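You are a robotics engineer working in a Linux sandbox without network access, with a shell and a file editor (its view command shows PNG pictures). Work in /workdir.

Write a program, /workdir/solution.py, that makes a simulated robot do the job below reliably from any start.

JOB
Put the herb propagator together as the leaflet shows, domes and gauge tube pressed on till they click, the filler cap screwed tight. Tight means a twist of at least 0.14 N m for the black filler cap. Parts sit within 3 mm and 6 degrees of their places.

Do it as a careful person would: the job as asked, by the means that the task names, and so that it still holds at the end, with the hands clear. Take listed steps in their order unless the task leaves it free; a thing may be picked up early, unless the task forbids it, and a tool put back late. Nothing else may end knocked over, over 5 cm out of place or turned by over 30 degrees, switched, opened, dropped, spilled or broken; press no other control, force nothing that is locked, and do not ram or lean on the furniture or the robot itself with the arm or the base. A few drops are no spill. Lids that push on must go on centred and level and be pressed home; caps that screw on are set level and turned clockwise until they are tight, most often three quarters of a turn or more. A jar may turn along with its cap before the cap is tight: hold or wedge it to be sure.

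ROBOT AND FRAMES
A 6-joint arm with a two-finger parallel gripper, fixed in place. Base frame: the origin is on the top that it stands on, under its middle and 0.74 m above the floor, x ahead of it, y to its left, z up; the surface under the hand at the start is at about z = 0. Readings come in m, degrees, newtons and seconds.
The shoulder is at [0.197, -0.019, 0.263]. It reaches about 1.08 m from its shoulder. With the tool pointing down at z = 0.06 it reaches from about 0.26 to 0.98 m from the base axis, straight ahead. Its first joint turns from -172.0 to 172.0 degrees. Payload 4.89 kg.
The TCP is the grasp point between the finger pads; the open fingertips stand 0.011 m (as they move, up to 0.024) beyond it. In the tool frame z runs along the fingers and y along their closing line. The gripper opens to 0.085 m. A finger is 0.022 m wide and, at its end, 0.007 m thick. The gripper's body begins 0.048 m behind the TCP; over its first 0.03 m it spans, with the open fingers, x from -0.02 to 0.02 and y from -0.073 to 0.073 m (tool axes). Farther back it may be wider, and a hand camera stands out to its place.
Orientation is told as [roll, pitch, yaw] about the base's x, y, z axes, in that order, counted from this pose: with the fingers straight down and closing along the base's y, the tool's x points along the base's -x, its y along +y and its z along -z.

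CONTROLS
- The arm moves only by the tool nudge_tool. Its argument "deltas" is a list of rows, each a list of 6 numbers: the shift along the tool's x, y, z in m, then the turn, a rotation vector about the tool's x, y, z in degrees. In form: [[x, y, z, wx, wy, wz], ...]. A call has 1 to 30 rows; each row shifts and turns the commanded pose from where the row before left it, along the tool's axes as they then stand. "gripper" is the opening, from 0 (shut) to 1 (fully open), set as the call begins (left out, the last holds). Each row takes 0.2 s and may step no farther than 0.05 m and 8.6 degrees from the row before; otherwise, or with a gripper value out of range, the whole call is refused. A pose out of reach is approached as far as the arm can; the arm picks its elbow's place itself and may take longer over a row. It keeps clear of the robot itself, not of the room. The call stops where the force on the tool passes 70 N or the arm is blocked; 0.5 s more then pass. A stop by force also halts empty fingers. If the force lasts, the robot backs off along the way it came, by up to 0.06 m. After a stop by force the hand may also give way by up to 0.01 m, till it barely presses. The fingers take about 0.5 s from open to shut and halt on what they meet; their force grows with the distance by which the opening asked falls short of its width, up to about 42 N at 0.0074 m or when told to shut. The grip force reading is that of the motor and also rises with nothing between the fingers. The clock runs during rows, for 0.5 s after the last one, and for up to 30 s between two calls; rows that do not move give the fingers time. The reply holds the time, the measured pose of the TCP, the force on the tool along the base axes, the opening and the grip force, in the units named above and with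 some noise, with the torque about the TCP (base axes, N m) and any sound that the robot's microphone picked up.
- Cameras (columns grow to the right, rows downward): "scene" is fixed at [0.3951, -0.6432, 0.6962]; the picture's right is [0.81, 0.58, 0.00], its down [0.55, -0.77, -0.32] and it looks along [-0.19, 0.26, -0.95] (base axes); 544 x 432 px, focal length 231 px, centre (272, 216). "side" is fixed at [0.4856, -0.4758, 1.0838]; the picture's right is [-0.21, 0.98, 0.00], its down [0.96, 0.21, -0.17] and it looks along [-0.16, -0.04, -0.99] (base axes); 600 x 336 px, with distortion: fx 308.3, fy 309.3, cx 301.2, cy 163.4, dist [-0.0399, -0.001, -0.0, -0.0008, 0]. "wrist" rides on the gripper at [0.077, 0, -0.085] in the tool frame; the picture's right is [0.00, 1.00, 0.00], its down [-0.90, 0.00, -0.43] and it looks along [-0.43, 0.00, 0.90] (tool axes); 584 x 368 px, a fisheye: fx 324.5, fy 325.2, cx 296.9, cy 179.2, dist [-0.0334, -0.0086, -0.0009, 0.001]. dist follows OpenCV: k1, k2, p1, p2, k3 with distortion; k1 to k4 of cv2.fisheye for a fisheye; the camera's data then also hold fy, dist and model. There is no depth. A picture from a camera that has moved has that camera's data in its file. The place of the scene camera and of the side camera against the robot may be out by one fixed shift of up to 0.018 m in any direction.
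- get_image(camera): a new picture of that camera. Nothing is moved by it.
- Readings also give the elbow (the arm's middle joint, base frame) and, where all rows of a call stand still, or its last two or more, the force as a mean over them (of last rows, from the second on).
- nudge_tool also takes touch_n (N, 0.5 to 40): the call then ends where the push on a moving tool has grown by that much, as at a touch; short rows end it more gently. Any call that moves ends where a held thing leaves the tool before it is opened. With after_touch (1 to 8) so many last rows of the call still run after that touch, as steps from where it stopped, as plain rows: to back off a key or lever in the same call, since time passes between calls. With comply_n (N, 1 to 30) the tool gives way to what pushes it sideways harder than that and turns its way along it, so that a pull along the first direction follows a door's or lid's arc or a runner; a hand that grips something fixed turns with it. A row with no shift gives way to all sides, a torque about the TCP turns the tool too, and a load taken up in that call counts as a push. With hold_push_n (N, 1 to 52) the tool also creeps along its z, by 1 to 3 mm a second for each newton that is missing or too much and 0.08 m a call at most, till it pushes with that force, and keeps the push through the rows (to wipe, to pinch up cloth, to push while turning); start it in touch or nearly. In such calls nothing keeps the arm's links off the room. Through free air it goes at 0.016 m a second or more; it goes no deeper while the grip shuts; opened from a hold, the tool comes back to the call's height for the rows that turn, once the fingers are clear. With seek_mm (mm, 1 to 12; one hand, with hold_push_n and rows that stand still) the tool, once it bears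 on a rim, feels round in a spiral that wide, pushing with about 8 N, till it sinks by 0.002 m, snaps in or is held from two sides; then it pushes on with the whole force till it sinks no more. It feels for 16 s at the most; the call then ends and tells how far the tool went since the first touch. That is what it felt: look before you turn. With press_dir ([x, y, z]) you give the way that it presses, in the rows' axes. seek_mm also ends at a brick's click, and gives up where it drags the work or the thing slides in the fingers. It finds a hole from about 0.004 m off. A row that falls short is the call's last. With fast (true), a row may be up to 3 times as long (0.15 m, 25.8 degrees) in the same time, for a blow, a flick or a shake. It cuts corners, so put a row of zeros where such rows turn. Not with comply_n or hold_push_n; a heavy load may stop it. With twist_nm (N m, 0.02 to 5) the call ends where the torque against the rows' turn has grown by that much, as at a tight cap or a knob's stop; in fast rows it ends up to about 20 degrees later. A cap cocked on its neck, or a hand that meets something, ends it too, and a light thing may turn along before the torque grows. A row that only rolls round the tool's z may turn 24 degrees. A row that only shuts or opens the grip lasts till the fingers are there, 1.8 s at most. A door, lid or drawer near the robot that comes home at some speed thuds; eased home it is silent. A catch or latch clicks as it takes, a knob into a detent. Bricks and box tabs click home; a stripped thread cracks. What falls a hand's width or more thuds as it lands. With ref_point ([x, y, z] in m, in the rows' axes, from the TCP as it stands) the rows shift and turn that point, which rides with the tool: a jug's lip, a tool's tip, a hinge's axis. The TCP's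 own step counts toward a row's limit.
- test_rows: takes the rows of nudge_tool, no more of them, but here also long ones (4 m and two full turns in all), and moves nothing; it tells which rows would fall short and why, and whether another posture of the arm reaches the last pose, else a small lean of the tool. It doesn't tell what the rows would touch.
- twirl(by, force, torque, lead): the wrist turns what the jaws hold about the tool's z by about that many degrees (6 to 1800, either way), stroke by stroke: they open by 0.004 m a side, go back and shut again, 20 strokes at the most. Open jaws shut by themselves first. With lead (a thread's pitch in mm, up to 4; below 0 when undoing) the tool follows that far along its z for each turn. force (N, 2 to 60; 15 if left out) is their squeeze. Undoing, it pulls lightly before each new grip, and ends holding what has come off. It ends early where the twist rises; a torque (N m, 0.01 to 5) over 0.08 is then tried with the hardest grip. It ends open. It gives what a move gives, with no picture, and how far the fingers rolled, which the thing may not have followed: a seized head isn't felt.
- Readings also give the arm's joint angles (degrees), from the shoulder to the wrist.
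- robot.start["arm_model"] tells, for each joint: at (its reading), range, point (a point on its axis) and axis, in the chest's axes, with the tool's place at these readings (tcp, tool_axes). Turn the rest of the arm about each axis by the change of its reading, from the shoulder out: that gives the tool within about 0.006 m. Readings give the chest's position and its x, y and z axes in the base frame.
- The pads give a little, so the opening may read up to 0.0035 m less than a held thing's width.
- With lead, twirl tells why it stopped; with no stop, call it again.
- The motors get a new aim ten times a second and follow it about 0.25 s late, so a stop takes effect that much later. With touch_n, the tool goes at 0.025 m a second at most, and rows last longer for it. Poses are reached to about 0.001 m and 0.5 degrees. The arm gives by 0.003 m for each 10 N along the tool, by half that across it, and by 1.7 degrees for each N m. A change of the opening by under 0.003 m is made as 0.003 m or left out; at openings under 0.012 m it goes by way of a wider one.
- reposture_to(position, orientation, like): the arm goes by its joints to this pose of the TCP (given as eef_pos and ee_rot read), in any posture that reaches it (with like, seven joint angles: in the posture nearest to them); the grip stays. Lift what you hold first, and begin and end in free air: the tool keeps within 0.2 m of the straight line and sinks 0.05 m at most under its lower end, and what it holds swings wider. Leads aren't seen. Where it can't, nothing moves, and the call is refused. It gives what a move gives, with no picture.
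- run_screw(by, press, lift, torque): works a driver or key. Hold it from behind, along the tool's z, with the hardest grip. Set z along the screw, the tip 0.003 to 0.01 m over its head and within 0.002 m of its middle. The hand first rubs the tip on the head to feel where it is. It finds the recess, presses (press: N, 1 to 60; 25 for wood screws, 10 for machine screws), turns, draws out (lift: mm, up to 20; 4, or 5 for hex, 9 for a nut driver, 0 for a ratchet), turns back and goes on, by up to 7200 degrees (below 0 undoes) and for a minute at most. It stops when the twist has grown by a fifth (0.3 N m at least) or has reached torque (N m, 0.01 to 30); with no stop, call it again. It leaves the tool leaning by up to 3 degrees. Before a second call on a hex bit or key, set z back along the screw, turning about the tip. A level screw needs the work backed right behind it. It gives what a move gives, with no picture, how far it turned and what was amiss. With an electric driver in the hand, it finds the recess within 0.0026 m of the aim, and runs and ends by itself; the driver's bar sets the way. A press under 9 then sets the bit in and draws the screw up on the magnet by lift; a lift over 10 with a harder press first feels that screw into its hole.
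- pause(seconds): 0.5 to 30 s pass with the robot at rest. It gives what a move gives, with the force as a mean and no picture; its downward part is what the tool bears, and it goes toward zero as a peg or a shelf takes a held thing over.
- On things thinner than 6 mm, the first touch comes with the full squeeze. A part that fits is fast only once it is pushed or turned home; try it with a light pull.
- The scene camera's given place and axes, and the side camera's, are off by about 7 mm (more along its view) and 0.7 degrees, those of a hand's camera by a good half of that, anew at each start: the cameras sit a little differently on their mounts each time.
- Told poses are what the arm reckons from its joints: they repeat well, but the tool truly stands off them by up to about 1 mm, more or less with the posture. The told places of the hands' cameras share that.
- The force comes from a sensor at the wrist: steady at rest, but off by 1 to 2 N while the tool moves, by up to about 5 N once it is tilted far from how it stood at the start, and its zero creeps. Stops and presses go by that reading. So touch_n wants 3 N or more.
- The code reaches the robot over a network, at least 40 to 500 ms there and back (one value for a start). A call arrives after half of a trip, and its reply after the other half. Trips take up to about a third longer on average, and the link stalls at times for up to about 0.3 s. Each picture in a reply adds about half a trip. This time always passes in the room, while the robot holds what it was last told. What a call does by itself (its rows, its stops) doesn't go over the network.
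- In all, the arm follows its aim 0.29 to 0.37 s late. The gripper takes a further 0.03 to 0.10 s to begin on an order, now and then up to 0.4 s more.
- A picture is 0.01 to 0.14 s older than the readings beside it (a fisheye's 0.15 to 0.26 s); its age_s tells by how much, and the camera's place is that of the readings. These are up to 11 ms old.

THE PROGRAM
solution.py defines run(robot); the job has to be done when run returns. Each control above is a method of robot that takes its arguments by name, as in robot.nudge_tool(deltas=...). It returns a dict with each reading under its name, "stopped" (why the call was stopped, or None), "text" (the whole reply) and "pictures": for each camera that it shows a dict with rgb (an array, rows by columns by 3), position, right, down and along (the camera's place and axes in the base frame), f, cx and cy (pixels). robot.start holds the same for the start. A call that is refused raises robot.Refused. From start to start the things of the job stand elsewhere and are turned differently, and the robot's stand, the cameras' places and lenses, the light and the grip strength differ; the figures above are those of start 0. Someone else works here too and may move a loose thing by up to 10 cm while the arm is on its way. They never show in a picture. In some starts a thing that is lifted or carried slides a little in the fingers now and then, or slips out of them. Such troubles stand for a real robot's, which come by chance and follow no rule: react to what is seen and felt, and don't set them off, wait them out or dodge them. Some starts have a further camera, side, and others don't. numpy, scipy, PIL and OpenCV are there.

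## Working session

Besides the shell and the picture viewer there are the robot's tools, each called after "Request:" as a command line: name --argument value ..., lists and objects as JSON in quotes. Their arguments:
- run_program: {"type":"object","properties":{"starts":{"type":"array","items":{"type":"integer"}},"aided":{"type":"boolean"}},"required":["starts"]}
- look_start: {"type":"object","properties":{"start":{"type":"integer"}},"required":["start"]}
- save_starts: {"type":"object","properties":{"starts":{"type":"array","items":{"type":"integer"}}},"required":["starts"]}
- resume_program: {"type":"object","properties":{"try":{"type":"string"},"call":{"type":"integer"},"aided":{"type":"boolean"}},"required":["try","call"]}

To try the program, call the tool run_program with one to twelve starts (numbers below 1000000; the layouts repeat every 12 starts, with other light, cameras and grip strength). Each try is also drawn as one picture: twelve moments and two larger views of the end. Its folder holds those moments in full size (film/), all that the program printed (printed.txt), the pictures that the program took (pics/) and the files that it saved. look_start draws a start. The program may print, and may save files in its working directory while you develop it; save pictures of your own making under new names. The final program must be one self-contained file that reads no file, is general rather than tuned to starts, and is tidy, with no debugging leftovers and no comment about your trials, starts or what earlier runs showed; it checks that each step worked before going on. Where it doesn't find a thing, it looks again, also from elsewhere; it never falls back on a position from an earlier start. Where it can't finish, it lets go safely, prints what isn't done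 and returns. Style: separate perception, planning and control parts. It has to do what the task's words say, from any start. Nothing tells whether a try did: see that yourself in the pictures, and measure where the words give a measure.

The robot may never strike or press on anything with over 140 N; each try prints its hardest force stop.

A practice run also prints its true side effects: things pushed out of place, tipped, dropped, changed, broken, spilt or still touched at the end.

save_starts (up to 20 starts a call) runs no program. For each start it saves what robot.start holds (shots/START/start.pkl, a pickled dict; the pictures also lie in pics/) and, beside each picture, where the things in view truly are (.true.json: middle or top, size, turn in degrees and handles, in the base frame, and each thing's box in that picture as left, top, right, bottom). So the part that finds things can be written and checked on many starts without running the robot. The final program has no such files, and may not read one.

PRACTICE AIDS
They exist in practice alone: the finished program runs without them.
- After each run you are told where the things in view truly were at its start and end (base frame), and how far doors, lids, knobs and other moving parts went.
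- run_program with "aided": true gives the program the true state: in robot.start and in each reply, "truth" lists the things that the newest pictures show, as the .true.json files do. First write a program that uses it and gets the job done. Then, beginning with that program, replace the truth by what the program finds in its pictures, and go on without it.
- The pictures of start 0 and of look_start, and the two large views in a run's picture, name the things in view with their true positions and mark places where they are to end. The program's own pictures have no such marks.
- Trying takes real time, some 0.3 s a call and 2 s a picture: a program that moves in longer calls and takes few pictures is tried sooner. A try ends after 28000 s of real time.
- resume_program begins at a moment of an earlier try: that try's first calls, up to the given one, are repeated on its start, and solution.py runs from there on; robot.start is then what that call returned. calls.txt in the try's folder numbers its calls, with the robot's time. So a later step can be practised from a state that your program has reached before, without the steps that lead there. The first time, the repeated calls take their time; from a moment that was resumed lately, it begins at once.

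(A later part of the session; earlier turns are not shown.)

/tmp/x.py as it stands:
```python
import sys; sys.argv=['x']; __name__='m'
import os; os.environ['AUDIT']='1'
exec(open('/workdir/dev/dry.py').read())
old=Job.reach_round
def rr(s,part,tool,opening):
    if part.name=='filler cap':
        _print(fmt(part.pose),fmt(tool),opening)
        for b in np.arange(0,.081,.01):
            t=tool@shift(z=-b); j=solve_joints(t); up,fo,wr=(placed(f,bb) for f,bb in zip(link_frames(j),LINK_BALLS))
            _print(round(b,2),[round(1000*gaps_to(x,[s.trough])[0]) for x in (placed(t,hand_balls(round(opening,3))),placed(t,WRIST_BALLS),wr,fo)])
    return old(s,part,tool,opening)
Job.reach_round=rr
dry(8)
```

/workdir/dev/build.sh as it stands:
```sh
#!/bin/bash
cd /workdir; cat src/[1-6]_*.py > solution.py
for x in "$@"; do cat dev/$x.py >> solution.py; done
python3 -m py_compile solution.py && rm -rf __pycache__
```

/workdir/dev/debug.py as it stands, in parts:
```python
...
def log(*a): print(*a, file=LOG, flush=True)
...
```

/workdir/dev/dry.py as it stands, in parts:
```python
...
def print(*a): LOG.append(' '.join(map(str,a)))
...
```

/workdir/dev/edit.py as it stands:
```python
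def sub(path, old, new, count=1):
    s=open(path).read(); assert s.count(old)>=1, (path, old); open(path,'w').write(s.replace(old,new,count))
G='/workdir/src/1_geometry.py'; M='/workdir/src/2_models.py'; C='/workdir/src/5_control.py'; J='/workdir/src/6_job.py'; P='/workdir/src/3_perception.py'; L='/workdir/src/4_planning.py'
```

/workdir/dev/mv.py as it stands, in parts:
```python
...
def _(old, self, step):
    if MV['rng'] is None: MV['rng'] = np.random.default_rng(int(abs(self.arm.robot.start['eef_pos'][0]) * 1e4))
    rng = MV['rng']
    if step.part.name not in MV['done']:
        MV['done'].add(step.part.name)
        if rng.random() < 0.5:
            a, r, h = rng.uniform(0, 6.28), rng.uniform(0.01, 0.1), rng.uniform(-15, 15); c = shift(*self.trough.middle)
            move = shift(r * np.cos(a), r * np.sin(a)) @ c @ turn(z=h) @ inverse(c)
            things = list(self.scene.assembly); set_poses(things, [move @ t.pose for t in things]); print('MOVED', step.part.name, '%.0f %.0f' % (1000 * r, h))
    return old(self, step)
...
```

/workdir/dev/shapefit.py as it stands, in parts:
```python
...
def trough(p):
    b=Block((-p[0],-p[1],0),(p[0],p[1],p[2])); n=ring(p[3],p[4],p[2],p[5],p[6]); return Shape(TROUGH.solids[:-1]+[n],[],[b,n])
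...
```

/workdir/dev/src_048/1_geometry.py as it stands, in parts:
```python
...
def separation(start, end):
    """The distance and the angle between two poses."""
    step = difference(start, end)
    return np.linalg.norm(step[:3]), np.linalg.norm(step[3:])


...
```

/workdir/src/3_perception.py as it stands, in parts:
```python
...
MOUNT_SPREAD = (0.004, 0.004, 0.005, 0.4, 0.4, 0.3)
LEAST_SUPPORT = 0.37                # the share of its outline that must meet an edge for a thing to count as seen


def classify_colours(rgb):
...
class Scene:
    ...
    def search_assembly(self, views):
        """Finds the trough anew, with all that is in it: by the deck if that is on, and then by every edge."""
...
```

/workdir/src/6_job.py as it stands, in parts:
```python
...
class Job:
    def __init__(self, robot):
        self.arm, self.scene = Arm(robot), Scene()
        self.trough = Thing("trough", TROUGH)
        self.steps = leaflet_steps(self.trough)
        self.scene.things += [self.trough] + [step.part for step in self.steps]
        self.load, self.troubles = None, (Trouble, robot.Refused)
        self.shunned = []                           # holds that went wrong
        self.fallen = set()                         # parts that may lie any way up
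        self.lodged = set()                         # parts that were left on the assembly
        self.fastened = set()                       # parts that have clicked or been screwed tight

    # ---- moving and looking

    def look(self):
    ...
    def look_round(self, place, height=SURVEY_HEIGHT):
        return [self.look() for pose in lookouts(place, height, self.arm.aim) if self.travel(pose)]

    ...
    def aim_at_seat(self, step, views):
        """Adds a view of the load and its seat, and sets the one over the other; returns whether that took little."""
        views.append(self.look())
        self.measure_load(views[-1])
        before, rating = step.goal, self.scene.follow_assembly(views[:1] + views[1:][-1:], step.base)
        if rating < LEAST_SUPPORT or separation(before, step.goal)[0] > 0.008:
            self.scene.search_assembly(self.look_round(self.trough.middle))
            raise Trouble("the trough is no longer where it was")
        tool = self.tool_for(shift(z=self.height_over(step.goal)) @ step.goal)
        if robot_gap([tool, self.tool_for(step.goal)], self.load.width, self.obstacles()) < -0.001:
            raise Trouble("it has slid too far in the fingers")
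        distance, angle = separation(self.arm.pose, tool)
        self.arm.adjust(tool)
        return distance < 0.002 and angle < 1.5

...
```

```bash
cd /workdir && grep -A16 "MOVED wick" runs/050_start1/log.txt | cut -c1-150; grep "fit trough" runs/050_start1/log.txt | cut -c1-100 | tail -4; grep -h "fit trough" runs/048_*/log.txt runs/047_*/log.txt | awk '{for(i=1;i<=NF;i++) if($i ~ /^>/) print substr($i,2)}' | sort -n | awk '{a[NR]=$1}END{print NR, a[1],a[2],a[3],a[5],a[10],a[20],a[50],a[int(NR/10)],a[int(NR/2)]}'; cat /tmp/dry1.txt | tail -34 | grep "\[\|FAIL" | cut -c1-250
```

```text
!!! MOVED wick bar 23 -10
  look 13 (558.0 -237.9 108.5 | h169.0 lean0.2) call 39 t74 real60
    INHAND wick bar moved(tool) [ 2.2  1.2 -0.4] tilt 0 vs 0 w34.0
    fit wick bar 1 0.92 >0.92 0.0 0.1 0.3 0.0 -0.0 -0.0 err[1.9 -1.5 -0.1] tilt0
    fit trough 1 0.39/0.54 >0.39 0.1 0.7 1.2 err[-11.5 -18.9 0.1] tilt0
    stop: row 4: touch by as much as was asked; the com | heard None (557.6 -237.7 87.2 | h170.3 lean0.1) [-0.1, 0.0, -0.5] w34.0
!!! wick bar: it met something above its seat
  look 14 (557.5 -237.5 109.8 | h170.3 lean0.1) call 47 t84 real66
    INHAND wick bar moved(tool) [ 1.5  1.  -0.1] tilt 4 vs 0 w34.0
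    fit wick bar 1 0.58/0.64/0.92 >0.68 1.5 0.1 0.5 -0.5 -3.4 0.0 err[2.8 -1.1 0.4] tilt4
    fit trough 1 0.51/0.51 >0.51 -0.1 -0.5 0.0 err[-11.6 -19.4 0.1] tilt0
    stop: row 4: touch by as much as was asked; the com | heard None (557.5 -237.8 86.8 | h170.3 lean3.3) [0.0, 0.2, -0.5] w34.0
!!! wick bar: it met something above its seat
    stop: row 24: touch by as much as was asked; the co | heard None (685.3 -100.0 42.9 | h179.7 lean0.2) [0.0, -0.1, 0.6] w34.0
    bears at 9.8
  look 15 (666.6 -99.9 133.1 | h-179.8 lean0.1) call 61 t108 real75
    search wick bar 0.91 (684.9 -100.1 0.0 | h0.2 lean0.0) err[0.9 -1.1 0.2] tilt0 0.5s
    fit trough 1 0.56/0.56 >0.56 -0.0 -0.1 -0.0 err[-11.6 -19.6 0.1] tilt0
    fit trough 1 0.55/0.55 >0.55 0.1 0.5 -0.0 err[-11.6 -19.2 0.1] tilt0
    fit trough 1 0.51/0.53 >0.51 -0.0 -0.3 0.0 err[-11.6 -19.4 0.1] tilt0
    fit trough 1 0.50/0.50 >0.50 0.0 0.0 -0.0 err[-11.6 -19.4 0.1] tilt0
1002 0.61 0.63 0.64 0.67 0.70 0.73 0.78 0.82 0.93
233 L5 FAIL 31s (32.1 -1027.7 0.0 | h157.6 lean0.0) wick bar: it cannot be gripped where it lies; Stopped: the wick bar could not be fitted
```

```bash
cd /workdir && PYTHONPATH=dev python3 - <<'E'
from edit import *
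sub(J,'''        if rating < LEAST_SUPPORT or separation(before, step.goal)[0] > 0.008:
            self.scene.search_assembly(self.look_round(self.trough.middle))
''','''        least = LEAST_SUPPORT if step is self.rechecked else SURE_SUPPORT
        if rating < least or separation(before, step.goal)[0] > 0.008:
            self.rechecked = step
            self.scene.search_assembly(self.look_round(self.trough.middle))
''')
sub(J,'''        self.fastened = set()   ''','''        self.rechecked = None                       # the step for which the trough was last sought anew
        self.fastened = set()   ''')
sub(P,'''for a thing to count as seen
''','''for a thing to count as seen
SURE_SUPPORT = 0.65                 # and the share that leaves no doubt about its place
''')
E
sed -i 's/^        self.rechecked = None .*$//' src/6_job.py && python3 - <<'E'
p='/workdir/src/6_job.py'; s=open(p).read()
s=s.replace("""

        self.fastened = set()                       # parts that have clicked or been screwed tight
""","""
        self.fastened = set()                       # parts that have clicked or been screwed tight
        self.rechecked = None                       # the step for which the trough was last sought anew
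""")
open(p,'w').write(s)
E
sed -n 12,26p src/6_job.py; sed -i 's/rng.uniform(0.01, 0.1), rng.uniform(-15, 15)/rng.uniform(0.004, 0.04), rng.uniform(-10, 10)/; s/if rng.random() < 0.5:/if rng.random() < 0.8:/; s/MV = {.done.: set(), .rng.: None, .cap.: False}/MV = {"done": set(), "rng": None, "cap": True}/' dev/mv.py; dev/build.sh debug mv
```

```text
class Job:
    def __init__(self, robot):
        self.arm, self.scene = Arm(robot), Scene()
        self.trough = Thing("trough", TROUGH)
        self.steps = leaflet_steps(self.trough)
        self.scene.things += [self.trough] + [step.part for step in self.steps]
        self.load, self.troubles = None, (Trouble, robot.Refused)
        self.shunned = []                           # holds that went wrong
        self.fallen = set()                         # parts that may lie any way up
        self.lodged = set()                         # parts that were left on the assembly
        self.fastened = set()                       # parts that have clicked or been screwed tight
        self.rechecked = None                       # the step for which the trough was last sought anew

    # ---- moving and looking
```

Request:
run_program --starts '[1,5,10]' --aided true

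```text
start 1: the program ran to its end; ended at 951 s after 538 calls; force stops 0; side effects: none; picture: runs/051_start1/film.png
truly, at the start (base frame, m): green herb trough middle [0.569, -0.219, 0.035], turned 179.0 degrees; felt wick bar middle [0.874, -0.411, 0.009], turned -84.0 degrees; red float middle [0.247, -0.036, 0.034], turned 143.0 degrees; cream pot deck middle [0.594, -0.361, 0.01], turned -9.0 degrees; orange basil pot middle [0.736, 0.019, 0.033], turned 166.0 degrees; yellow thyme pot middle [0.583, -0.036, 0.033], turned 55.0 degrees; blue mint pot middle [0.808, -0.243, 0.033], turned -23.0 degrees; clear dome middle [0.303, -0.215, 0.031], turned 91.0 degrees; clear dome middle [0.204, -0.202, 0.031], turned -34.0 degrees; clear dome middle [0.176, -0.371, 0.031], turned 80.0 degrees; clear gauge tube middle [0.342, -0.333, 0.013], turned -75.0 degrees; black filler cap middle [0.328, -0.137, 0.008], turned -74.0 degrees
truly, at the end (base frame, m): green herb trough middle [0.569, -0.218, 0.035], turned 179.0 degrees; felt wick bar middle [0.569, -0.219, 0.015], turned -1.0 degrees; red float middle [0.434, -0.217, 0.04], turned -157.0 degrees; cream pot deck middle [0.54, -0.219, 0.056], turned 179.0 degrees; orange basil pot middle [0.64, -0.221, 0.058], turned 151.0 degrees; yellow thyme pot middle [0.569, -0.22, 0.058], turned 38.0 degrees; blue mint pot middle [0.497, -0.219, 0.058], turned -41.0 degrees; clear dome middle [0.64, -0.221, 0.103], turned 121.0 degrees; clear dome middle [0.569, -0.22, 0.103], turned -20.0 degrees; clear dome middle [0.497, -0.219, 0.103], turned 127.0 degrees; clear gauge tube middle [0.433, -0.218, 0.076], turned 124.0 degrees; black filler cap middle [0.709, -0.22, 0.065], turned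 105.0 degrees; herb propagator leaflet middle [0.52, -0.563, 0.133], turned -180.0 degrees
MOVED wick bar 9 -6
wick bar: the trough is no longer where it was
MOVED float 18 9
float: the trough is no longer where it was
MOVED pot deck 23 1
pot deck: the trough is no longer where it was
MOVED filler cap 23 6
filler cap: the trough is no longer where it was
MOVED orange pot 20 -8
orange pot: the trough is no longer where it was
MOVED blue pot 10 -8
blue pot: the trough is no longer where it was
MOVED dome of the orange pot 21 -3
dome of the orange pot: the trough is no longer where it was
MOVED dome of the yellow pot 26 9
dome of the yellow pot: the trough is no longer where it was
dome of the blue pot: it is no longer where it was
The propagator is put together.

start 5: the program ran to its end; ended at 768 s after 451 calls; force stops 0; side effects: none; picture: runs/051_start5/film.png
truly, at the start (base frame, m): green herb trough middle [0.4, -0.625, 0.035], turned 148.0 degrees; felt wick bar middle [0.058, -0.869, 0.009], turned 38.0 degrees; red float middle [0.348, -0.427, 0.034], turned -82.0 degrees; cream pot deck middle [0.127, -0.522, 0.01], turned -103.0 degrees; orange basil pot middle [0.347, -0.818, 0.033], turned -28.0 degrees; yellow thyme pot middle [0.459, -0.928, 0.033], turned 46.0 degrees; blue mint pot middle [0.247, -0.879, 0.033], turned -38.0 degrees; clear dome middle [0.146, -0.289, 0.031], turned -43.0 degrees; clear dome middle [0.446, -0.415, 0.031], turned -172.0 degrees; clear dome middle [0.429, -0.326, 0.031], turned 107.0 degrees; clear gauge tube middle [0.49, -0.135, 0.013], turned 23.0 degrees; black filler cap middle [0.237, -0.404, 0.008], turned -18.0 degrees
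truly, at the end (base frame, m): green herb trough middle [0.4, -0.625, 0.035], turned 148.0 degrees; felt wick bar middle [0.4, -0.625, 0.015], turned 148.0 degrees; red float middle [0.286, -0.553, 0.04], turned -41.0 degrees; cream pot deck middle [0.377, -0.611, 0.056], turned 148.0 degrees; orange basil pot middle [0.462, -0.664, 0.058], turned -8.0 degrees; yellow thyme pot middle [0.401, -0.627, 0.058], turned 47.0 degrees; blue mint pot middle [0.339, -0.588, 0.058], turned -25.0 degrees; clear dome middle [0.339, -0.588, 0.103], turned -15.0 degrees; clear dome middle [0.462, -0.664, 0.103], turned -174.0 degrees; clear dome middle [0.401, -0.627, 0.103], turned 90.0 degrees; clear gauge tube middle [0.286, -0.554, 0.076], turned -60.0 degrees; black filler cap middle [0.518, -0.7, 0.065], turned -170.0 degrees; herb propagator leaflet middle [-0.063, -0.483, 0.133], turned 89.0 degrees
MOVED float 7 -4
MOVED pot deck 16 8
pot deck: the trough is no longer where it was
MOVED gauge tube 11 1
gauge tube: the trough is no longer where it was
MOVED orange pot 19 -5
orange pot: the trough is no longer where it was
MOVED yellow pot 11 9
yellow pot: the trough is no longer where it was
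The propagator is put together.

start 10: the program ran to its end; ended at 1005 s after 514 calls; force stops 0; side effects: none; picture: runs/051_start10/film.png
truly, at the start (base frame, m): green herb trough middle [0.385, -0.563, 0.035], turned 20.0 degrees; felt wick bar middle [0.154, -0.771, 0.009], turned 86.0 degrees; red float middle [0.242, -0.28, 0.034], turned -169.0 degrees; cream pot deck middle [0.143, -0.46, 0.01], turned 89.0 degrees; orange basil pot middle [0.282, -0.732, 0.033], turned 152.0 degrees; yellow thyme pot middle [0.32, -0.873, 0.033], turned 3.0 degrees; blue mint pot middle [0.41, -0.753, 0.033], turned -2.0 degrees; clear dome middle [0.199, -0.123, 0.031], turned -135.0 degrees; clear dome middle [0.437, -0.398, 0.031], turned -164.0 degrees; clear dome middle [0.413, -0.083, 0.031], turned 77.0 degrees; clear gauge tube middle [0.362, -0.288, 0.013], turned 179.0 degrees; black filler cap middle [0.288, -0.374, 0.008], turned -149.0 degrees; herb propagator leaflet middle [-0.025, -0.465, 0.133], turned 89.0 degrees
truly, at the end (base frame, m): green herb trough middle [0.385, -0.562, 0.035], turned 20.0 degrees; felt wick bar middle [0.385, -0.563, 0.015], turned 20.0 degrees; red float middle [0.512, -0.517, 0.04], turned -166.0 degrees; cream pot deck middle [0.412, -0.554, 0.056], turned 20.0 degrees; orange basil pot middle [0.318, -0.589, 0.058], turned 157.0 degrees; yellow thyme pot middle [0.386, -0.563, 0.058], turned 8.0 degrees; blue mint pot middle [0.452, -0.54, 0.058], turned 3.0 degrees; clear dome middle [0.452, -0.54, 0.103], turned -115.0 degrees; clear dome middle [0.318, -0.589, 0.103], turned 172.0 degrees; clear dome middle [0.386, -0.563, 0.103], turned 37.0 degrees; clear gauge tube middle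 [0.512, -0.517, 0.076], turned 108.0 degrees; black filler cap middle [0.254, -0.61, 0.065], turned 23.0 degrees
MOVED wick bar 39 -5
wick bar: the trough is no longer where it was
MOVED float 17 7
float: the trough is no longer where it was
MOVED gauge tube 14 -8
gauge tube: the trough is no longer where it was
MOVED filler cap 26 6
filler cap: the trough is no longer where it was
MOVED orange pot 26 3
orange pot: the trough is no longer where it was
MOVED yellow pot 20 -7
yellow pot: the trough is no longer where it was
MOVED blue pot 30 -2
blue pot: the trough is no longer where it was
MOVED dome of the yellow pot 31 2
dome of the yellow pot: the trough is no longer where it was
MOVED dome of the blue pot 27 5
dome of the blue pot: the trough is no longer where it was
The propagator is put together.
```

```bash
cd /workdir && dev/build.sh debug
```

```text
(no output)
```

Request:
run_program --starts '[108,109,110,111,112,113,114,115,116,117,118,119]'

```text
start 108: the program ran to its end; ended at 851 s after 393 calls; force stops 0; side effects: none; picture: runs/052_start108/film.png
truly, at the start (base frame, m): green herb trough middle [0.264, -0.516, 0.035], turned 87.0 degrees; felt wick bar middle [0.228, -0.814, 0.009], turned 167.0 degrees; red float middle [0.123, -0.383, 0.034], turned 24.0 degrees; cream pot deck middle [0.116, -0.559, 0.01], turned 90.0 degrees; orange basil pot middle [0.008, -0.771, 0.033], turned 15.0 degrees; yellow thyme pot middle [0.285, -0.979, 0.033], turned 28.0 degrees; blue mint pot middle [0.461, -0.504, 0.033], turned -136.0 degrees; clear dome middle [0.194, -0.145, 0.031], turned 65.0 degrees; clear dome middle [0.454, -0.356, 0.031], turned -132.0 degrees; clear dome middle [0.261, -0.253, 0.031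], turned -21.0 degrees; clear gauge tube middle [0.156, -0.321, 0.013], turned 154.0 degrees; black filler cap middle [0.319, -0.159, 0.008], turned 34.0 degrees
truly, at the end (base frame, m): green herb trough middle [0.264, -0.516, 0.035], turned 87.0 degrees; felt wick bar middle [0.265, -0.515, 0.015], turned 87.0 degrees; red float middle [0.271, -0.381, 0.04], turned 38.0 degrees; cream pot deck middle [0.265, -0.487, 0.056], turned 87.0 degrees; orange basil pot middle [0.261, -0.587, 0.058], turned -47.0 degrees; yellow thyme pot middle [0.263, -0.516, 0.058], turned 26.0 degrees; blue mint pot middle [0.267, -0.444, 0.058], turned -154.0 degrees; clear dome middle [0.267, -0.444, 0.103], turned 33.0 degrees; clear dome middle [0.261, -0.587, 0.103], turned -150.0 degrees; clear dome middle [0.263, -0.516, 0.103], turned -23.0 degrees; clear gauge tube middle [0.27, -0.38, 0.076], turned 85.0 degrees; black filler cap middle [0.257, -0.656, 0.065], turned -158.0 degrees; herb propagator leaflet middle [-0.066, -0.505, 0.133], turned 92.0 degrees
The propagator is put together.

start 109: the program ran to its end; ended at 792 s after 447 calls; force stops 0; side effects: none; picture: runs/052_start109/film.png
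truly, at the start (base frame, m): green herb trough middle [0.569, -0.219, 0.035], turned 179.0 degrees; felt wick bar middle [0.874, -0.411, 0.009], turned -84.0 degrees; red float middle [0.247, -0.036, 0.034], turned 143.0 degrees; cream pot deck middle [0.594, -0.361, 0.01], turned -9.0 degrees; orange basil pot middle [0.736, 0.019, 0.033], turned 166.0 degrees; yellow thyme pot middle [0.583, -0.036, 0.033], turned 55.0 degrees; blue mint pot middle [0.808, -0.243, 0.033], turned -23.0 degrees; clear dome middle [0.303, -0.215, 0.031], turned 91.0 degrees; clear dome middle [0.204, -0.202, 0.031], turned -34.0 degrees; clear dome middle [0.176, -0.371, 0.031], turned 80.0 degrees; clear gauge tube middle [0.342, -0.333, 0.013], turned -75.0 degrees; black filler cap middle [0.328, -0.137, 0.008], turned -74.0 degrees; herb propagator leaflet middle [0.52, -0.563, 0.133], turned -180.0 degrees
truly, at the end (base frame, m): green herb trough middle [0.569, -0.218, 0.035], turned 179.0 degrees; felt wick bar middle [0.57, -0.218, 0.015], turned -1.0 degrees; red float middle [0.434, -0.215, 0.04], turned -156.0 degrees; cream pot deck middle [0.541, -0.217, 0.056], turned 179.0 degrees; orange basil pot middle [0.642, -0.219, 0.058], turned 150.0 degrees; yellow thyme pot middle [0.57, -0.218, 0.058], turned 39.0 degrees; blue mint pot middle [0.498, -0.217, 0.058], turned -38.0 degrees; clear dome middle [0.57, -0.218, 0.103], turned 120.0 degrees; clear dome middle [0.642, -0.219, 0.103], turned -20.0 degrees; clear dome middle [0.498, -0.217, 0.103], turned 124.0 degrees; clear gauge tube middle [0.435, -0.216, 0.076], turned 97.0 degrees; black filler cap middle [0.709, -0.219, 0.065], turned 143.0 degrees; herb propagator leaflet middle [0.52, -0.563, 0.133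], turned -180.0 degrees
wick bar: the arm stopped on its way (stopped in row 7: the held thing left the tool; the commanded pose is now the measured one)
The propagator is put together.

start 110: the program ran to its end; ended at 724 s after 380 calls; force stops 0; side effects: none; picture: runs/052_start110/film.png
truly, at the start (base frame, m): green herb trough middle [0.145, 0.555, 0.035], turned 88.0 degrees; felt wick bar middle [-0.041, 0.275, 0.009], turned 102.0 degrees; red float middle [0.093, 0.773, 0.034], turned 158.0 degrees; cream pot deck middle [0.006, 0.531, 0.01], turned 80.0 degrees; orange basil pot middle [0.183, 0.298, 0.033], turned 104.0 degrees; yellow thyme pot middle [0.247, 0.161, 0.033], turned -100.0 degrees; blue mint pot middle [0.314, 0.408, 0.033], turned 93.0 degrees; clear dome middle [0.012, 0.804, 0.031], turned 168.0 degrees; clear dome middle [0.248, 0.696, 0.031], turned 177.0 degrees; clear dome middle [0.3, 0.601, 0.031], turned 100.0 degrees; clear gauge tube middle [0.092, 0.945, 0.013], turned -1.0 degrees; black filler cap middle [0.277, 0.777, 0.008], turned -114.0 degrees; herb propagator leaflet middle [-0.211, 0.619, 0.133], turned 91.0 degrees
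truly, at the end (base frame, m): green herb trough middle [0.144, 0.555, 0.035], turned 88.0 degrees; felt wick bar middle [0.144, 0.554, 0.015], turned 88.0 degrees; red float middle [0.148, 0.689, 0.04], turned 170.0 degrees; cream pot deck middle [0.145, 0.584, 0.056], turned 88.0 degrees; orange basil pot middle [0.142, 0.484, 0.058], turned 117.0 degrees; yellow thyme pot middle [0.145, 0.557, 0.058], turned -71.0 degrees; blue mint pot middle [0.147, 0.628, 0.058], turned 121.0 degrees; clear dome middle [0.147, 0.628, 0.103], turned 152.0 degrees; clear dome middle [0.145, 0.557, 0.103], turned -168.0 degrees; clear dome middle [0.142, 0.484, 0.103], turned 99.0 degrees; clear gauge tube middle [0.148, 0.691, 0.076], turned 44.0 degrees; black filler cap middle [0.14, 0.415, 0.065], turned 68.0 degrees; herb propagator leaflet middle [-0.211, 0.619, 0.133], turned 91.0 degrees
The propagator is put together.

start 111: the program ran to its end; ended at 701 s after 393 calls; force stops 0; side effects: none; picture: runs/052_start111/film.png
truly, at the start (base frame, m): green herb trough middle [0.395, -0.462, 0.035], turned 172.0 degrees; felt wick bar middle [0.276, -0.853, 0.009], turned -163.0 degrees; red float middle [0.342, -0.167, 0.034], turned -95.0 degrees; cream pot deck middle [0.133, -0.387, 0.01], turned -83.0 degrees; orange basil pot middle [0.154, -0.707, 0.033], turned -4.0 degrees; yellow thyme pot middle [0.376, -0.715, 0.033], turned -101.0 degrees; blue mint pot middle [0.311, -0.604, 0.033], turned 123.0 degrees; clear dome middle [0.3, -0.073, 0.031], turned 144.0 degrees; clear dome middle [0.482, -0.321, 0.031], turned -126.0 degrees; clear dome middle [0.382, -0.306, 0.031], turned 120.0 degrees; clear gauge tube middle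 [0.283, -0.183, 0.013], turned -6.0 degrees; black filler cap middle [0.244, -0.323, 0.008], turned 35.0 degrees; herb propagator leaflet middle [-0.064, -0.47, 0.133], turned 90.0 degrees
truly, at the end (base frame, m): green herb trough middle [0.395, -0.461, 0.035], turned 172.0 degrees; felt wick bar middle [0.395, -0.461, 0.015], turned -8.0 degrees; red float middle [0.263, -0.442, 0.04], turned -133.0 degrees; cream pot deck middle [0.367, -0.457, 0.056], turned 172.0 degrees; orange basil pot middle [0.467, -0.471, 0.058], turned 18.0 degrees; yellow thyme pot middle [0.396, -0.462, 0.058], turned -94.0 degrees; blue mint pot middle [0.325, -0.451, 0.058], turned 130.0 degrees; clear dome middle [0.325, -0.451, 0.103], turned 91.0 degrees; clear dome middle [0.467, -0.471, 0.103], turned -149.0 degrees; clear dome middle [0.396, -0.462, 0.103], turned 107.0 degrees; clear gauge tube middle [0.262, -0.442, 0.076], turned 145.0 degrees; black filler cap middle [0.534, -0.48, 0.065], turned -120.0 degrees; herb propagator leaflet middle [-0.064, -0.47, 0.133], turned 90.0 degrees
gauge tube: the arm stopped on its way (stopped in row 13: the held thing left the tool; the commanded pose is now the measured one)
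The propagator is put together.

start 112: the program ran to its end; ended at 691 s after 406 calls; force stops 0; side effects: none; picture: runs/052_start112/film.png
truly, at the start (base frame, m): green herb trough middle [0.551, -0.137, 0.035], turned -179.0 degrees; felt wick bar middle [0.86, -0.349, 0.009], turned 143.0 degrees; red float middle [0.282, -0.131, 0.034], turned -116.0 degrees; cream pot deck middle [0.521, -0.258, 0.01], turned 179.0 degrees; orange basil pot middle [0.787, -0.177, 0.033], turned 57.0 degrees; yellow thyme pot middle [0.934, -0.074, 0.033], turned -123.0 degrees; blue mint pot middle [0.642, 0.07, 0.033], turned -4.0 degrees; clear dome middle [0.355, 0.049, 0.031], turned -123.0 degrees; clear dome middle [0.075, -0.251, 0.031], turned 74.0 degrees; clear dome middle [0.571, -0.026, 0.031], turned -86.0 degrees; clear gauge tube middle [0.162, -0.142, 0.013], turned 97.0 degrees; black filler cap middle [0.229, -0.025, 0.008], turned 28.0 degrees; herb propagator leaflet middle [0.515, -0.437, 0.133], turned 175.0 degrees
truly, at the end (base frame, m): green herb trough middle [0.552, -0.137, 0.035], turned -179.0 degrees; felt wick bar middle [0.552, -0.138, 0.015], turned -179.0 degrees; red float middle [0.419, -0.14, 0.04], turned -70.0 degrees; cream pot deck middle [0.525, -0.138, 0.056], turned -179.0 degrees; orange basil pot middle [0.626, -0.137, 0.058], turned 51.0 degrees; yellow thyme pot middle [0.554, -0.138, 0.058], turned -137.0 degrees; blue mint pot middle [0.482, -0.139, 0.058], turned -33.0 degrees; clear dome middle [0.554, -0.138, 0.103], turned -138.0 degrees; clear dome middle [0.482, -0.139, 0.103], turned 105.0 degrees; clear dome middle [0.626, -0.137, 0.103], turned -100.0 degrees; clear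 gauge tube middle [0.418, -0.14, 0.076], turned 61.0 degrees; black filler cap middle [0.692, -0.135, 0.065], turned -131.0 degrees; herb propagator leaflet middle [0.515, -0.437, 0.133], turned 175.0 degrees
The propagator is put together.

start 113: the program ran to its end; ended at 789 s after 387 calls; force stops 0; side effects: none; picture: runs/052_start113/film.png
truly, at the start (base frame, m): green herb trough middle [0.4, -0.625, 0.035], turned 148.0 degrees; felt wick bar middle [0.058, -0.869, 0.009], turned 38.0 degrees; red float middle [0.348, -0.427, 0.034], turned -82.0 degrees; cream pot deck middle [0.127, -0.522, 0.01], turned -103.0 degrees; orange basil pot middle [0.347, -0.818, 0.033], turned -28.0 degrees; yellow thyme pot middle [0.459, -0.928, 0.033], turned 46.0 degrees; blue mint pot middle [0.247, -0.879, 0.033], turned -38.0 degrees; clear dome middle [0.146, -0.289, 0.031], turned -43.0 degrees; clear dome middle [0.446, -0.415, 0.031], turned -172.0 degrees; clear dome middle [0.429, -0.326, 0.031], turned 107.0 degrees; clear gauge tube middle [0.49, -0.135, 0.013], turned 23.0 degrees; black filler cap middle [0.237, -0.404, 0.008], turned -18.0 degrees; herb propagator leaflet middle [-0.063, -0.483, 0.133], turned 89.0 degrees
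truly, at the end (base frame, m): green herb trough middle [0.4, -0.625, 0.035], turned 148.0 degrees; felt wick bar middle [0.4, -0.625, 0.015], turned 147.0 degrees; red float middle [0.286, -0.553, 0.04], turned -37.0 degrees; cream pot deck middle [0.377, -0.61, 0.056], turned 148.0 degrees; orange basil pot middle [0.462, -0.665, 0.058], turned -15.0 degrees; yellow thyme pot middle [0.401, -0.626, 0.058], turned 44.0 degrees; blue mint pot middle [0.34, -0.588, 0.058], turned -26.0 degrees; clear dome middle [0.34, -0.588, 0.103], turned -16.0 degrees; clear dome middle [0.401, -0.626, 0.103], turned 170.0 degrees; clear dome middle [0.462, -0.665, 0.103], turned 104.0 degrees; clear gauge tube middle [0.287, -0.553, 0.076], turned -79.0 degrees; black filler cap middle [0.518, -0.7, 0.065], turned -169.0 degrees; herb propagator leaflet middle [-0.063, -0.483, 0.133], turned 89.0 degrees
The propagator is put together.

start 114: the program ran to its end; ended at 788 s after 360 calls; force stops 0; side effects: none; picture: runs/052_start114/film.png
truly, at the start (base frame, m): green herb trough middle [0.548, -0.108, 0.035], turned -152.0 degrees; felt wick bar middle [0.778, -0.499, 0.009], turned 82.0 degrees; red float middle [0.3, -0.383, 0.034], turned -127.0 degrees; cream pot deck middle [0.572, -0.34, 0.01], turned -170.0 degrees; orange basil pot middle [0.921, -0.357, 0.033], turned 12.0 degrees; yellow thyme pot middle [0.778, -0.105, 0.033], turned 14.0 degrees; blue mint pot middle [0.897, -0.206, 0.033], turned 112.0 degrees; clear dome middle [0.284, -0.104, 0.031], turned 15.0 degrees; clear dome middle [0.24, -0.297, 0.031], turned -153.0 degrees; clear dome middle [0.142, -0.276, 0.031], turned -44.0 degrees; clear gauge tube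 middle [0.38, -0.301, 0.013], turned 74.0 degrees; black filler cap middle [0.201, -0.122, 0.008], turned -73.0 degrees
truly, at the end (base frame, m): green herb trough middle [0.547, -0.108, 0.035], turned -152.0 degrees; felt wick bar middle [0.548, -0.108, 0.015], turned -152.0 degrees; red float middle [0.429, -0.171, 0.04], turned -114.0 degrees; cream pot deck middle [0.523, -0.122, 0.056], turned -152.0 degrees; orange basil pot middle [0.613, -0.075, 0.058], turned 24.0 degrees; yellow thyme pot middle [0.549, -0.109, 0.058], turned -2.0 degrees; blue mint pot middle [0.485, -0.142, 0.058], turned 111.0 degrees; clear dome middle [0.613, -0.075, 0.103], turned 28.0 degrees; clear dome middle [0.549, -0.109, 0.103], turned -110.0 degrees; clear dome middle [0.485, -0.142, 0.103], turned 30.0 degrees; clear gauge tube middle [0.429, -0.172, 0.076], turned 101.0 degrees; black filler cap middle [0.671, -0.043, 0.065], turned 139.0 degrees; herb propagator leaflet middle [0.52, -0.563, 0.133], turned -180.0 degrees
The propagator is put together.

start 115: the program ran to its end; ended at 698 s after 384 calls; force stops 0; side effects: none; picture: runs/052_start115/film.png
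truly, at the start (base frame, m): green herb trough middle [0.259, -0.523, 0.035], turned 91.0 degrees; felt wick bar middle [0.053, -0.847, 0.009], turned -61.0 degrees; red float middle [0.2, -0.296, 0.034], turned -106.0 degrees; cream pot deck middle [0.14, -0.52, 0.01], turned 90.0 degrees; orange basil pot middle [0.368, -0.585, 0.033], turned 84.0 degrees; yellow thyme pot middle [0.168, -0.86, 0.033], turned 111.0 degrees; blue mint pot middle [0.418, -0.852, 0.033], turned -3.0 degrees; clear dome middle [0.293, -0.247, 0.031], turned -136.0 degrees; clear dome middle [0.185, -0.171, 0.031], turned 118.0 degrees; clear dome middle [0.437, -0.393, 0.031], turned -146.0 degrees; clear gauge tube middle [0.524, -0.408, 0.013], turned -104.0 degrees; black filler cap middle [0.109, -0.306, 0.008], turned 169.0 degrees; herb propagator leaflet middle [-0.048, -0.51, 0.133], turned 96.0 degrees
truly, at the end (base frame, m): green herb trough middle [0.259, -0.524, 0.035], turned 91.0 degrees; felt wick bar middle [0.259, -0.524, 0.015], turned -89.0 degrees; red float middle [0.256, -0.388, 0.04], turned -105.0 degrees; cream pot deck middle [0.259, -0.495, 0.056], turned 91.0 degrees; orange basil pot middle [0.261, -0.596, 0.058], turned 25.0 degrees; yellow thyme pot middle [0.259, -0.524, 0.058], turned 112.0 degrees; blue mint pot middle [0.258, -0.452, 0.058], turned -17.0 degrees; clear dome middle [0.259, -0.524, 0.103], turned -150.0 degrees; clear dome middle [0.258, -0.452, 0.103], turned 59.0 degrees; clear dome middle [0.261, -0.596, 0.103], turned -175.0 degrees; clear gauge tube middle [0.257, -0.388, 0.076], turned -43.0 degrees; black filler cap middle [0.261, -0.664, 0.065], turned -7.0 degrees; herb propagator leaflet middle [-0.048, -0.51,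 0.133], turned 96.0 degrees
The propagator is put together.

start 116: the program ran to its end; ended at 973 s after 458 calls; force stops 0; side effects: none; picture: runs/052_start116/film.png
truly, at the start (base frame, m): green herb trough middle [0.215, -0.536, 0.035], turned 136.0 degrees; felt wick bar middle [0.36, -0.844, 0.009], turned 98.0 degrees; red float middle [0.198, -0.279, 0.034], turned 39.0 degrees; cream pot deck middle [0.102, -0.605, 0.01], turned 129.0 degrees; orange basil pot middle [0.415, -0.456, 0.033], turned -106.0 degrees; yellow thyme pot middle [0.415, -0.723, 0.033], turned -28.0 degrees; blue mint pot middle [0.499, -0.606, 0.033], turned 159.0 degrees; clear dome middle [-0.142, -0.274, 0.031], turned -43.0 degrees; clear dome middle [0.038, -0.346, 0.031], turned -152.0 degrees; clear dome middle [0.296, -0.39, 0.031], turned -135.0 degrees; clear gauge tube middle [-0.053, -0.461, 0.013], turned -92.0 degrees; black filler cap middle [-0.047, -0.316, 0.008], turned 166.0 degrees; herb propagator leaflet middle [-0.082, -0.678, 0.133], turned 132.0 degrees
truly, at the end (base frame, m): green herb trough middle [0.216, -0.536, 0.035], turned 136.0 degrees; felt wick bar middle [0.216, -0.535, 0.015], turned 136.0 degrees; red float middle [0.117, -0.442, 0.04], turned 86.0 degrees; cream pot deck middle [0.195, -0.517, 0.056], turned 136.0 degrees; orange basil pot middle [0.268, -0.587, 0.058], turned -135.0 degrees; yellow thyme pot middle [0.216, -0.537, 0.058], turned -41.0 degrees; blue mint pot middle [0.164, -0.487, 0.058], turned 131.0 degrees; clear dome middle [0.164, -0.487, 0.103], turned 3.0 degrees; clear dome middle [0.216, -0.537, 0.103], turned 165.0 degrees; clear dome middle [0.268, -0.587, 0.103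], turned -149.0 degrees; clear gauge tube middle [0.118, -0.444, 0.076], turned -130.0 degrees; black filler cap middle [0.317, -0.633, 0.065], turned 94.0 degrees; herb propagator leaflet middle [-0.082, -0.678, 0.133], turned 132.0 degrees
wick bar: it is no longer where it was
The propagator is put together.

start 117: the program ran to its end; ended at 655 s after 388 calls; force stops 0; side effects: none; picture: runs/052_start117/film.png
truly, at the start (base frame, m): green herb trough middle [0.285, -0.52, 0.035], turned 90.0 degrees; felt wick bar middle [0.048, -0.813, 0.009], turned -167.0 degrees; red float middle [0.173, -0.3, 0.034], turned -130.0 degrees; cream pot deck middle [0.163, -0.594, 0.01], turned 91.0 degrees; orange basil pot middle [0.425, -0.513, 0.033], turned 91.0 degrees; yellow thyme pot middle [0.44, -0.632, 0.033], turned -140.0 degrees; blue mint pot middle [0.288, -0.762, 0.033], turned -110.0 degrees; clear dome middle [0.424, -0.278, 0.031], turned 111.0 degrees; clear dome middle [0.143, -0.386, 0.031], turned -14.0 degrees; clear dome middle [0.403, -0.382, 0.031], turned -104.0 degrees; clear gauge tube middle [0.257, -0.06, 0.013], turned 94.0 degrees; black filler cap middle [0.303, -0.227, 0.008], turned 175.0 degrees; herb propagator leaflet middle [-0.064, -0.52, 0.133], turned 90.0 degrees
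truly, at the end (base frame, m): green herb trough middle [0.285, -0.52, 0.035], turned 90.0 degrees; felt wick bar middle [0.285, -0.521, 0.015], turned -90.0 degrees; red float middle [0.285, -0.384, 0.04], turned -129.0 degrees; cream pot deck middle [0.284, -0.491, 0.056], turned 90.0 degrees; orange basil pot middle [0.285, -0.592, 0.058], turned 75.0 degrees; yellow thyme pot middle [0.285, -0.52, 0.058], turned -139.0 degrees; blue mint pot middle [0.284, -0.447, 0.058], turned -94.0 degrees; clear dome middle [0.284, -0.447, 0.103], turned 96.0 degrees; clear dome middle [0.285, -0.592, 0.103], turned 16.0 degrees; clear dome middle [0.285, -0.52, 0.103], turned -118.0 degrees; clear gauge tube middle [0.284, -0.384, 0.076], turned 57.0 degrees; black filler cap middle [0.285, -0.66, 0.065], turned -34.0 degrees; herb propagator leaflet middle [-0.064, -0.52, 0.133], turned 90.0 degrees
The propagator is put together.

start 118: the program ran to its end; ended at 949 s after 447 calls; force stops 0; side effects: none; picture: runs/052_start118/film.png
truly, at the start (base frame, m): green herb trough middle [0.385, -0.563, 0.035], turned 20.0 degrees; felt wick bar middle [0.154, -0.771, 0.009], turned 86.0 degrees; red float middle [0.242, -0.28, 0.034], turned -169.0 degrees; cream pot deck middle [0.143, -0.459, 0.01], turned 89.0 degrees; orange basil pot middle [0.282, -0.732, 0.033], turned 152.0 degrees; yellow thyme pot middle [0.32, -0.873, 0.033], turned 3.0 degrees; blue mint pot middle [0.41, -0.753, 0.033], turned -2.0 degrees; clear dome middle [0.199, -0.123, 0.031], turned -135.0 degrees; clear dome middle [0.437, -0.398, 0.031], turned -164.0 degrees; clear dome middle [0.413, -0.083, 0.031], turned 77.0 degrees; clear gauge tube middle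 [0.362, -0.288, 0.013], turned 179.0 degrees; black filler cap middle [0.288, -0.374, 0.008], turned -149.0 degrees; herb propagator leaflet middle [-0.025, -0.464, 0.133], turned 89.0 degrees
truly, at the end (base frame, m): green herb trough middle [0.385, -0.561, 0.035], turned 20.0 degrees; felt wick bar middle [0.386, -0.561, 0.015], turned 20.0 degrees; red float middle [0.512, -0.514, 0.04], turned -164.0 degrees; cream pot deck middle [0.411, -0.553, 0.056], turned 20.0 degrees; orange basil pot middle [0.317, -0.587, 0.058], turned 158.0 degrees; yellow thyme pot middle [0.385, -0.563, 0.058], turned 10.0 degrees; blue mint pot middle [0.453, -0.538, 0.058], turned 34.0 degrees; clear dome middle [0.453, -0.538, 0.103], turned -113.0 degrees; clear dome middle [0.317, -0.587, 0.103], turned 173.0 degrees; clear dome middle [0.385, -0.563, 0.103], turned 38.0 degrees; clear gauge tube middle [0.511, -0.516, 0.076], turned 121.0 degrees; black filler cap middle [0.253, -0.609, 0.065], turned 25.0 degrees
gauge tube: the trough is no longer where it was
filler cap: the trough is no longer where it was
The propagator is put together.

start 119: the program ran to its end; ended at 747 s after 397 calls; force stops 0; side effects: none; picture: runs/052_start119/film.png
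truly, at the start (base frame, m): green herb trough middle [0.324, -0.514, 0.035], turned 91.0 degrees; felt wick bar middle [0.047, -0.821, 0.009], turned 180.0 degrees; red float middle [0.414, -0.26, 0.034], turned 14.0 degrees; cream pot deck middle [0.195, -0.532, 0.01], turned 97.0 degrees; orange basil pot middle [0.507, -0.641, 0.033], turned 24.0 degrees; yellow thyme pot middle [0.417, -0.827, 0.033], turned -127.0 degrees; blue mint pot middle [0.243, -0.76, 0.033], turned -128.0 degrees; clear dome middle [0.344, -0.223, 0.031], turned -3.0 degrees; clear dome middle [0.239, -0.294, 0.031], turned -88.0 degrees; clear dome middle [0.338, -0.133, 0.031], turned 143.0 degrees; clear gauge tube middle [0.178, -0.161, 0.013], turned 62.0 degrees; black filler cap middle [0.165, -0.282, 0.008], turned 48.0 degrees; herb propagator leaflet middle [-0.06, -0.471, 0.133], turned 92.0 degrees
truly, at the end (base frame, m): green herb trough middle [0.324, -0.514, 0.035], turned 91.0 degrees; felt wick bar middle [0.325, -0.513, 0.015], turned -89.0 degrees; red float middle [0.322, -0.379, 0.04], turned -15.0 degrees; cream pot deck middle [0.323, -0.486, 0.056], turned 91.0 degrees; orange basil pot middle [0.325, -0.587, 0.058], turned 10.0 degrees; yellow thyme pot middle [0.323, -0.516, 0.058], turned -125.0 degrees; blue mint pot middle [0.323, -0.444, 0.058], turned -112.0 degrees; clear dome middle [0.323, -0.516, 0.103], turned -16.0 degrees; clear dome middle [0.325, -0.587, 0.103], turned -87.0 degrees; clear dome middle [0.323, -0.444, 0.103], turned 114.0 degrees; clear gauge tube middle [0.322, -0.38, 0.076], turned 103.0 degrees; black filler cap middle [0.326, -0.654, 0.065], turned -97.0 degrees; herb propagator leaflet middle [-0.06, -0.471, 0.133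], turned 92.0 degrees
pot deck: it is no longer where it was
The propagator is put together.
```

```bash
cd /workdir; rm -rf dev/src_052; cp -r src dev/src_052; cat > dev/marg.py <<'E'
import sys,glob,re
for r in sys.argv[1:]:
    for d in sorted(glob.glob(f'/workdir/runs/{r}_*'),key=lambda x:int(x.split('start')[-1])):
        L=open(d+'/log.txt').read().split('\n'); cal=[l.split()[1] for l in L if 'calibrate' in l]
        first=next((i for i,l in enumerate(L) if l.startswith('==')),len(L))
        def sc(ls): return [(float(m[2]),m[1]) for l in ls for m in [re.match(r'\s+search (.*?) (\d\.\d\d) ',l)] if m]
        sv=sorted(sc(L[:first])); cl=sorted(sc(L[first:]))
        fits=sorted((float(m[2]),m[1]) for l in L for m in [re.match(r'\s+fit (.*?) \d+ [\d./]* >(-?\d\.\d\d)',l)] if m)
        f=lambda x,n:' '.join('%s%.2f'%(b.split()[0][:4],a) for a,b in x[:n])
        tr=[x for x in fits if 'trough' in x[1]]
        print(d.split('/')[-1],'cal',*cal,'| survey',f(sv,3),'| close',f(cl,2),'| trough',f(tr,2),'| fits',f([x for x in fits if x not in tr],4),'| bears',sum('bears' in l for l in L))
E
python3 dev/marg.py 048 052; grep -B4 "trough is no" runs/052_start118/log.txt | cut -c1-120
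```

```text
048_start96 cal 0.99 | survey pot0.68 yell0.71 blue0.72 | close yell0.50 yell0.63 | trough trou0.78 trou0.80 | fits blue0.00 gaug0.00 yell0.46 oran0.56 | bears 15
048_start97 cal 0.99 | survey oran0.67 pot0.69 blue0.73 | close wick0.75 oran0.77 | trough trou0.70 trou0.72 | fits floa0.00 floa0.00 floa0.00 blue0.50 | bears 18
048_start98 cal 0.99 | survey pot0.69 oran0.70 blue0.72 | close pot0.76 blue0.79 | trough trou0.79 trou0.81 | fits pot0.11 blue0.41 gaug0.43 oran0.44 | bears 13
048_start99 cal 0.99 | survey blue0.72 pot0.75 oran0.77 | close wick0.74 pot0.77 | trough trou0.78 trou0.83 | fits yell0.39 oran0.54 dome0.59 blue0.60 | bears 13
048_start100 cal 0.98 | survey pot0.71 blue0.72 oran0.80 | close pot0.77 blue0.81 | trough trou0.84 trou0.85 | fits blue0.00 dome0.42 gaug0.44 oran0.45 | bears 12
048_start101 cal 0.99 | survey yell0.50 yell0.63 pot0.71 | close yell0.71 pot0.76 | trough trou0.79 trou0.80 | fits oran0.43 gaug0.45 blue0.46 yell0.46 | bears 15
048_start102 cal 0.99 | survey pot0.66 yell0.66 oran0.73 | close wick0.42 wick0.68 | trough trou0.82 trou0.82 | fits wick0.00 yell0.42 wick0.52 blue0.53 | bears 14
048_start103 cal 0.98 | survey dome0.42 pot0.71 yell0.73 | close pot0.76 blue0.80 | trough trou0.75 trou0.80 | fits blue0.00 blue0.00 blue0.29 oran0.33 | bears 12
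048_start104 cal 0.99 | survey pot0.68 yell0.71 oran0.72 | close fill0.61 blue0.72 | trough trou0.76 trou0.82 | fits oran0.00 pot0.14 blue0.43 oran0.44 | bears 21
048_start105 cal 0.98 | survey pot0.64 yell0.67 blue0.71 | close yell0.70 oran0.73 | trough trou0.80 trou0.80 | fits oran0.15 yell0.42 oran0.47 blue0.50 | bears 26
048_start106 cal 0.99 | survey dome0.45 blue0.73 pot0.73 | close wick0.75 fill0.76 | trough trou0.70 trou0.73 | fits blue0.00 blue0.00 blue0.00 fill0.00 | bears 16
048_start107 cal 0.98 | survey pot0.66 yell0.66 blue0.72 | close pot0.76 blue0.77 | trough trou0.72 trou0.75 | fits gaug0.38 yell0.42 dome0.43 gaug0.43 | bears 12
052_start108 cal 0.99 | survey blue0.68 pot0.68 oran0.71 | close pot0.73 yell0.76 | trough trou0.74 trou0.78 | fits yell0.41 oran0.46 dome0.53 gaug0.54 | bears 14
052_start109 cal 0.99 | survey pot0.68 oran0.74 yell0.75 | close fill0.40 gaug0.73 | trough trou0.85 trou0.87 | fits floa0.00 floa0.00 floa0.00 yell0.41 | bears 17
052_start110 cal 0.98 | survey pot0.68 blue0.70 oran0.73 | close wick0.77 blue0.79 | trough trou0.81 trou0.81 | fits gaug0.41 yell0.41 oran0.47 blue0.50 | bears 12
052_start111 cal 1.00 | survey blue0.74 pot0.75 oran0.76 | close wick0.75 pot0.76 | trough trou0.82 trou0.83 | fits oran0.42 yell0.43 blue0.60 blue0.61 | bears 11
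052_start112 cal 0.99 | survey wick0.67 pot0.68 blue0.71 | close pot0.77 blue0.78 | trough trou0.80 trou0.82 | fits blue0.00 yell0.25 gaug0.35 gaug0.40 | bears 16
052_start113 cal 0.99 | survey pot0.70 yell0.71 oran0.75 | close wick0.76 blue0.77 | trough trou0.82 trou0.83 | fits yell0.37 blue0.47 oran0.47 yell0.60 | bears 12
052_start114 cal 0.98 | survey oran0.61 pot0.68 yell0.69 | close wick0.75 dome0.77 | trough trou0.77 trou0.78 | fits yell0.30 oran0.48 blue0.49 dome0.51 | bears 12
052_start115 cal 0.98 | survey pot0.65 blue0.77 oran0.77 | close pot0.76 wick0.76 | trough trou0.81 trou0.83 | fits blue0.00 blue0.29 blue0.36 gaug0.39 | bears 13
052_start116 cal 0.99 | survey pot0.69 blue0.75 oran0.75 | close wick0.74 pot0.77 | trough trou0.81 trou0.85 | fits wick0.06 oran0.50 yell0.50 gaug0.53 | bears 21
052_start117 cal 0.99 | survey pot0.72 blue0.73 oran0.74 | close pot0.77 blue0.81 | trough trou0.77 trou0.78 | fits yell0.35 oran0.45 blue0.55 blue0.67 | bears 17
052_start118 cal 0.98 | survey dome0.42 pot0.69 blue0.70 | close pot0.69 pot0.71 | trough trou0.51 trou0.53 | fits blue0.00 blue0.00 oran0.43 yell0.48 | bears 18
052_start119 cal 0.99 | survey pot0.66 yell0.71 oran0.72 | close fill0.51 oran0.71 | trough trou0.78 trou0.81 | fits pot0.06 yell0.35 gaug0.38 gaug0.44 | bears 13
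  look 41 (387.1 -568.3 370.0 | h63.1 lean0.1) call 145 t286 real255
  look 42 (387.4 -568.2 369.8 | h-26.9 lean0.0) call 148 t291 real258
    search pot deck 0.69 (412.7 -552.9 46.3 | h21.2 lean0.0)  4.9s
    fit trough 4 0.82 >0.82 -0.1 0.1 -0.0 
!!! gauge tube: the trough is no longer where it was
--
  look 53 (384.3 -558.9 369.8 | h63.4 lean0.1) call 235 t478 real372
  look 54 (384.4 -558.8 370.1 | h-26.8 lean0.3) call 238 t483 real375
    search pot deck 0.71 (411.9 -553.0 46.3 | h21.6 lean0.0)  6.1s
    fit trough 5 0.92 >0.92 -0.0 0.1 -0.0 
!!! filler cap: the trough is no longer where it was
```

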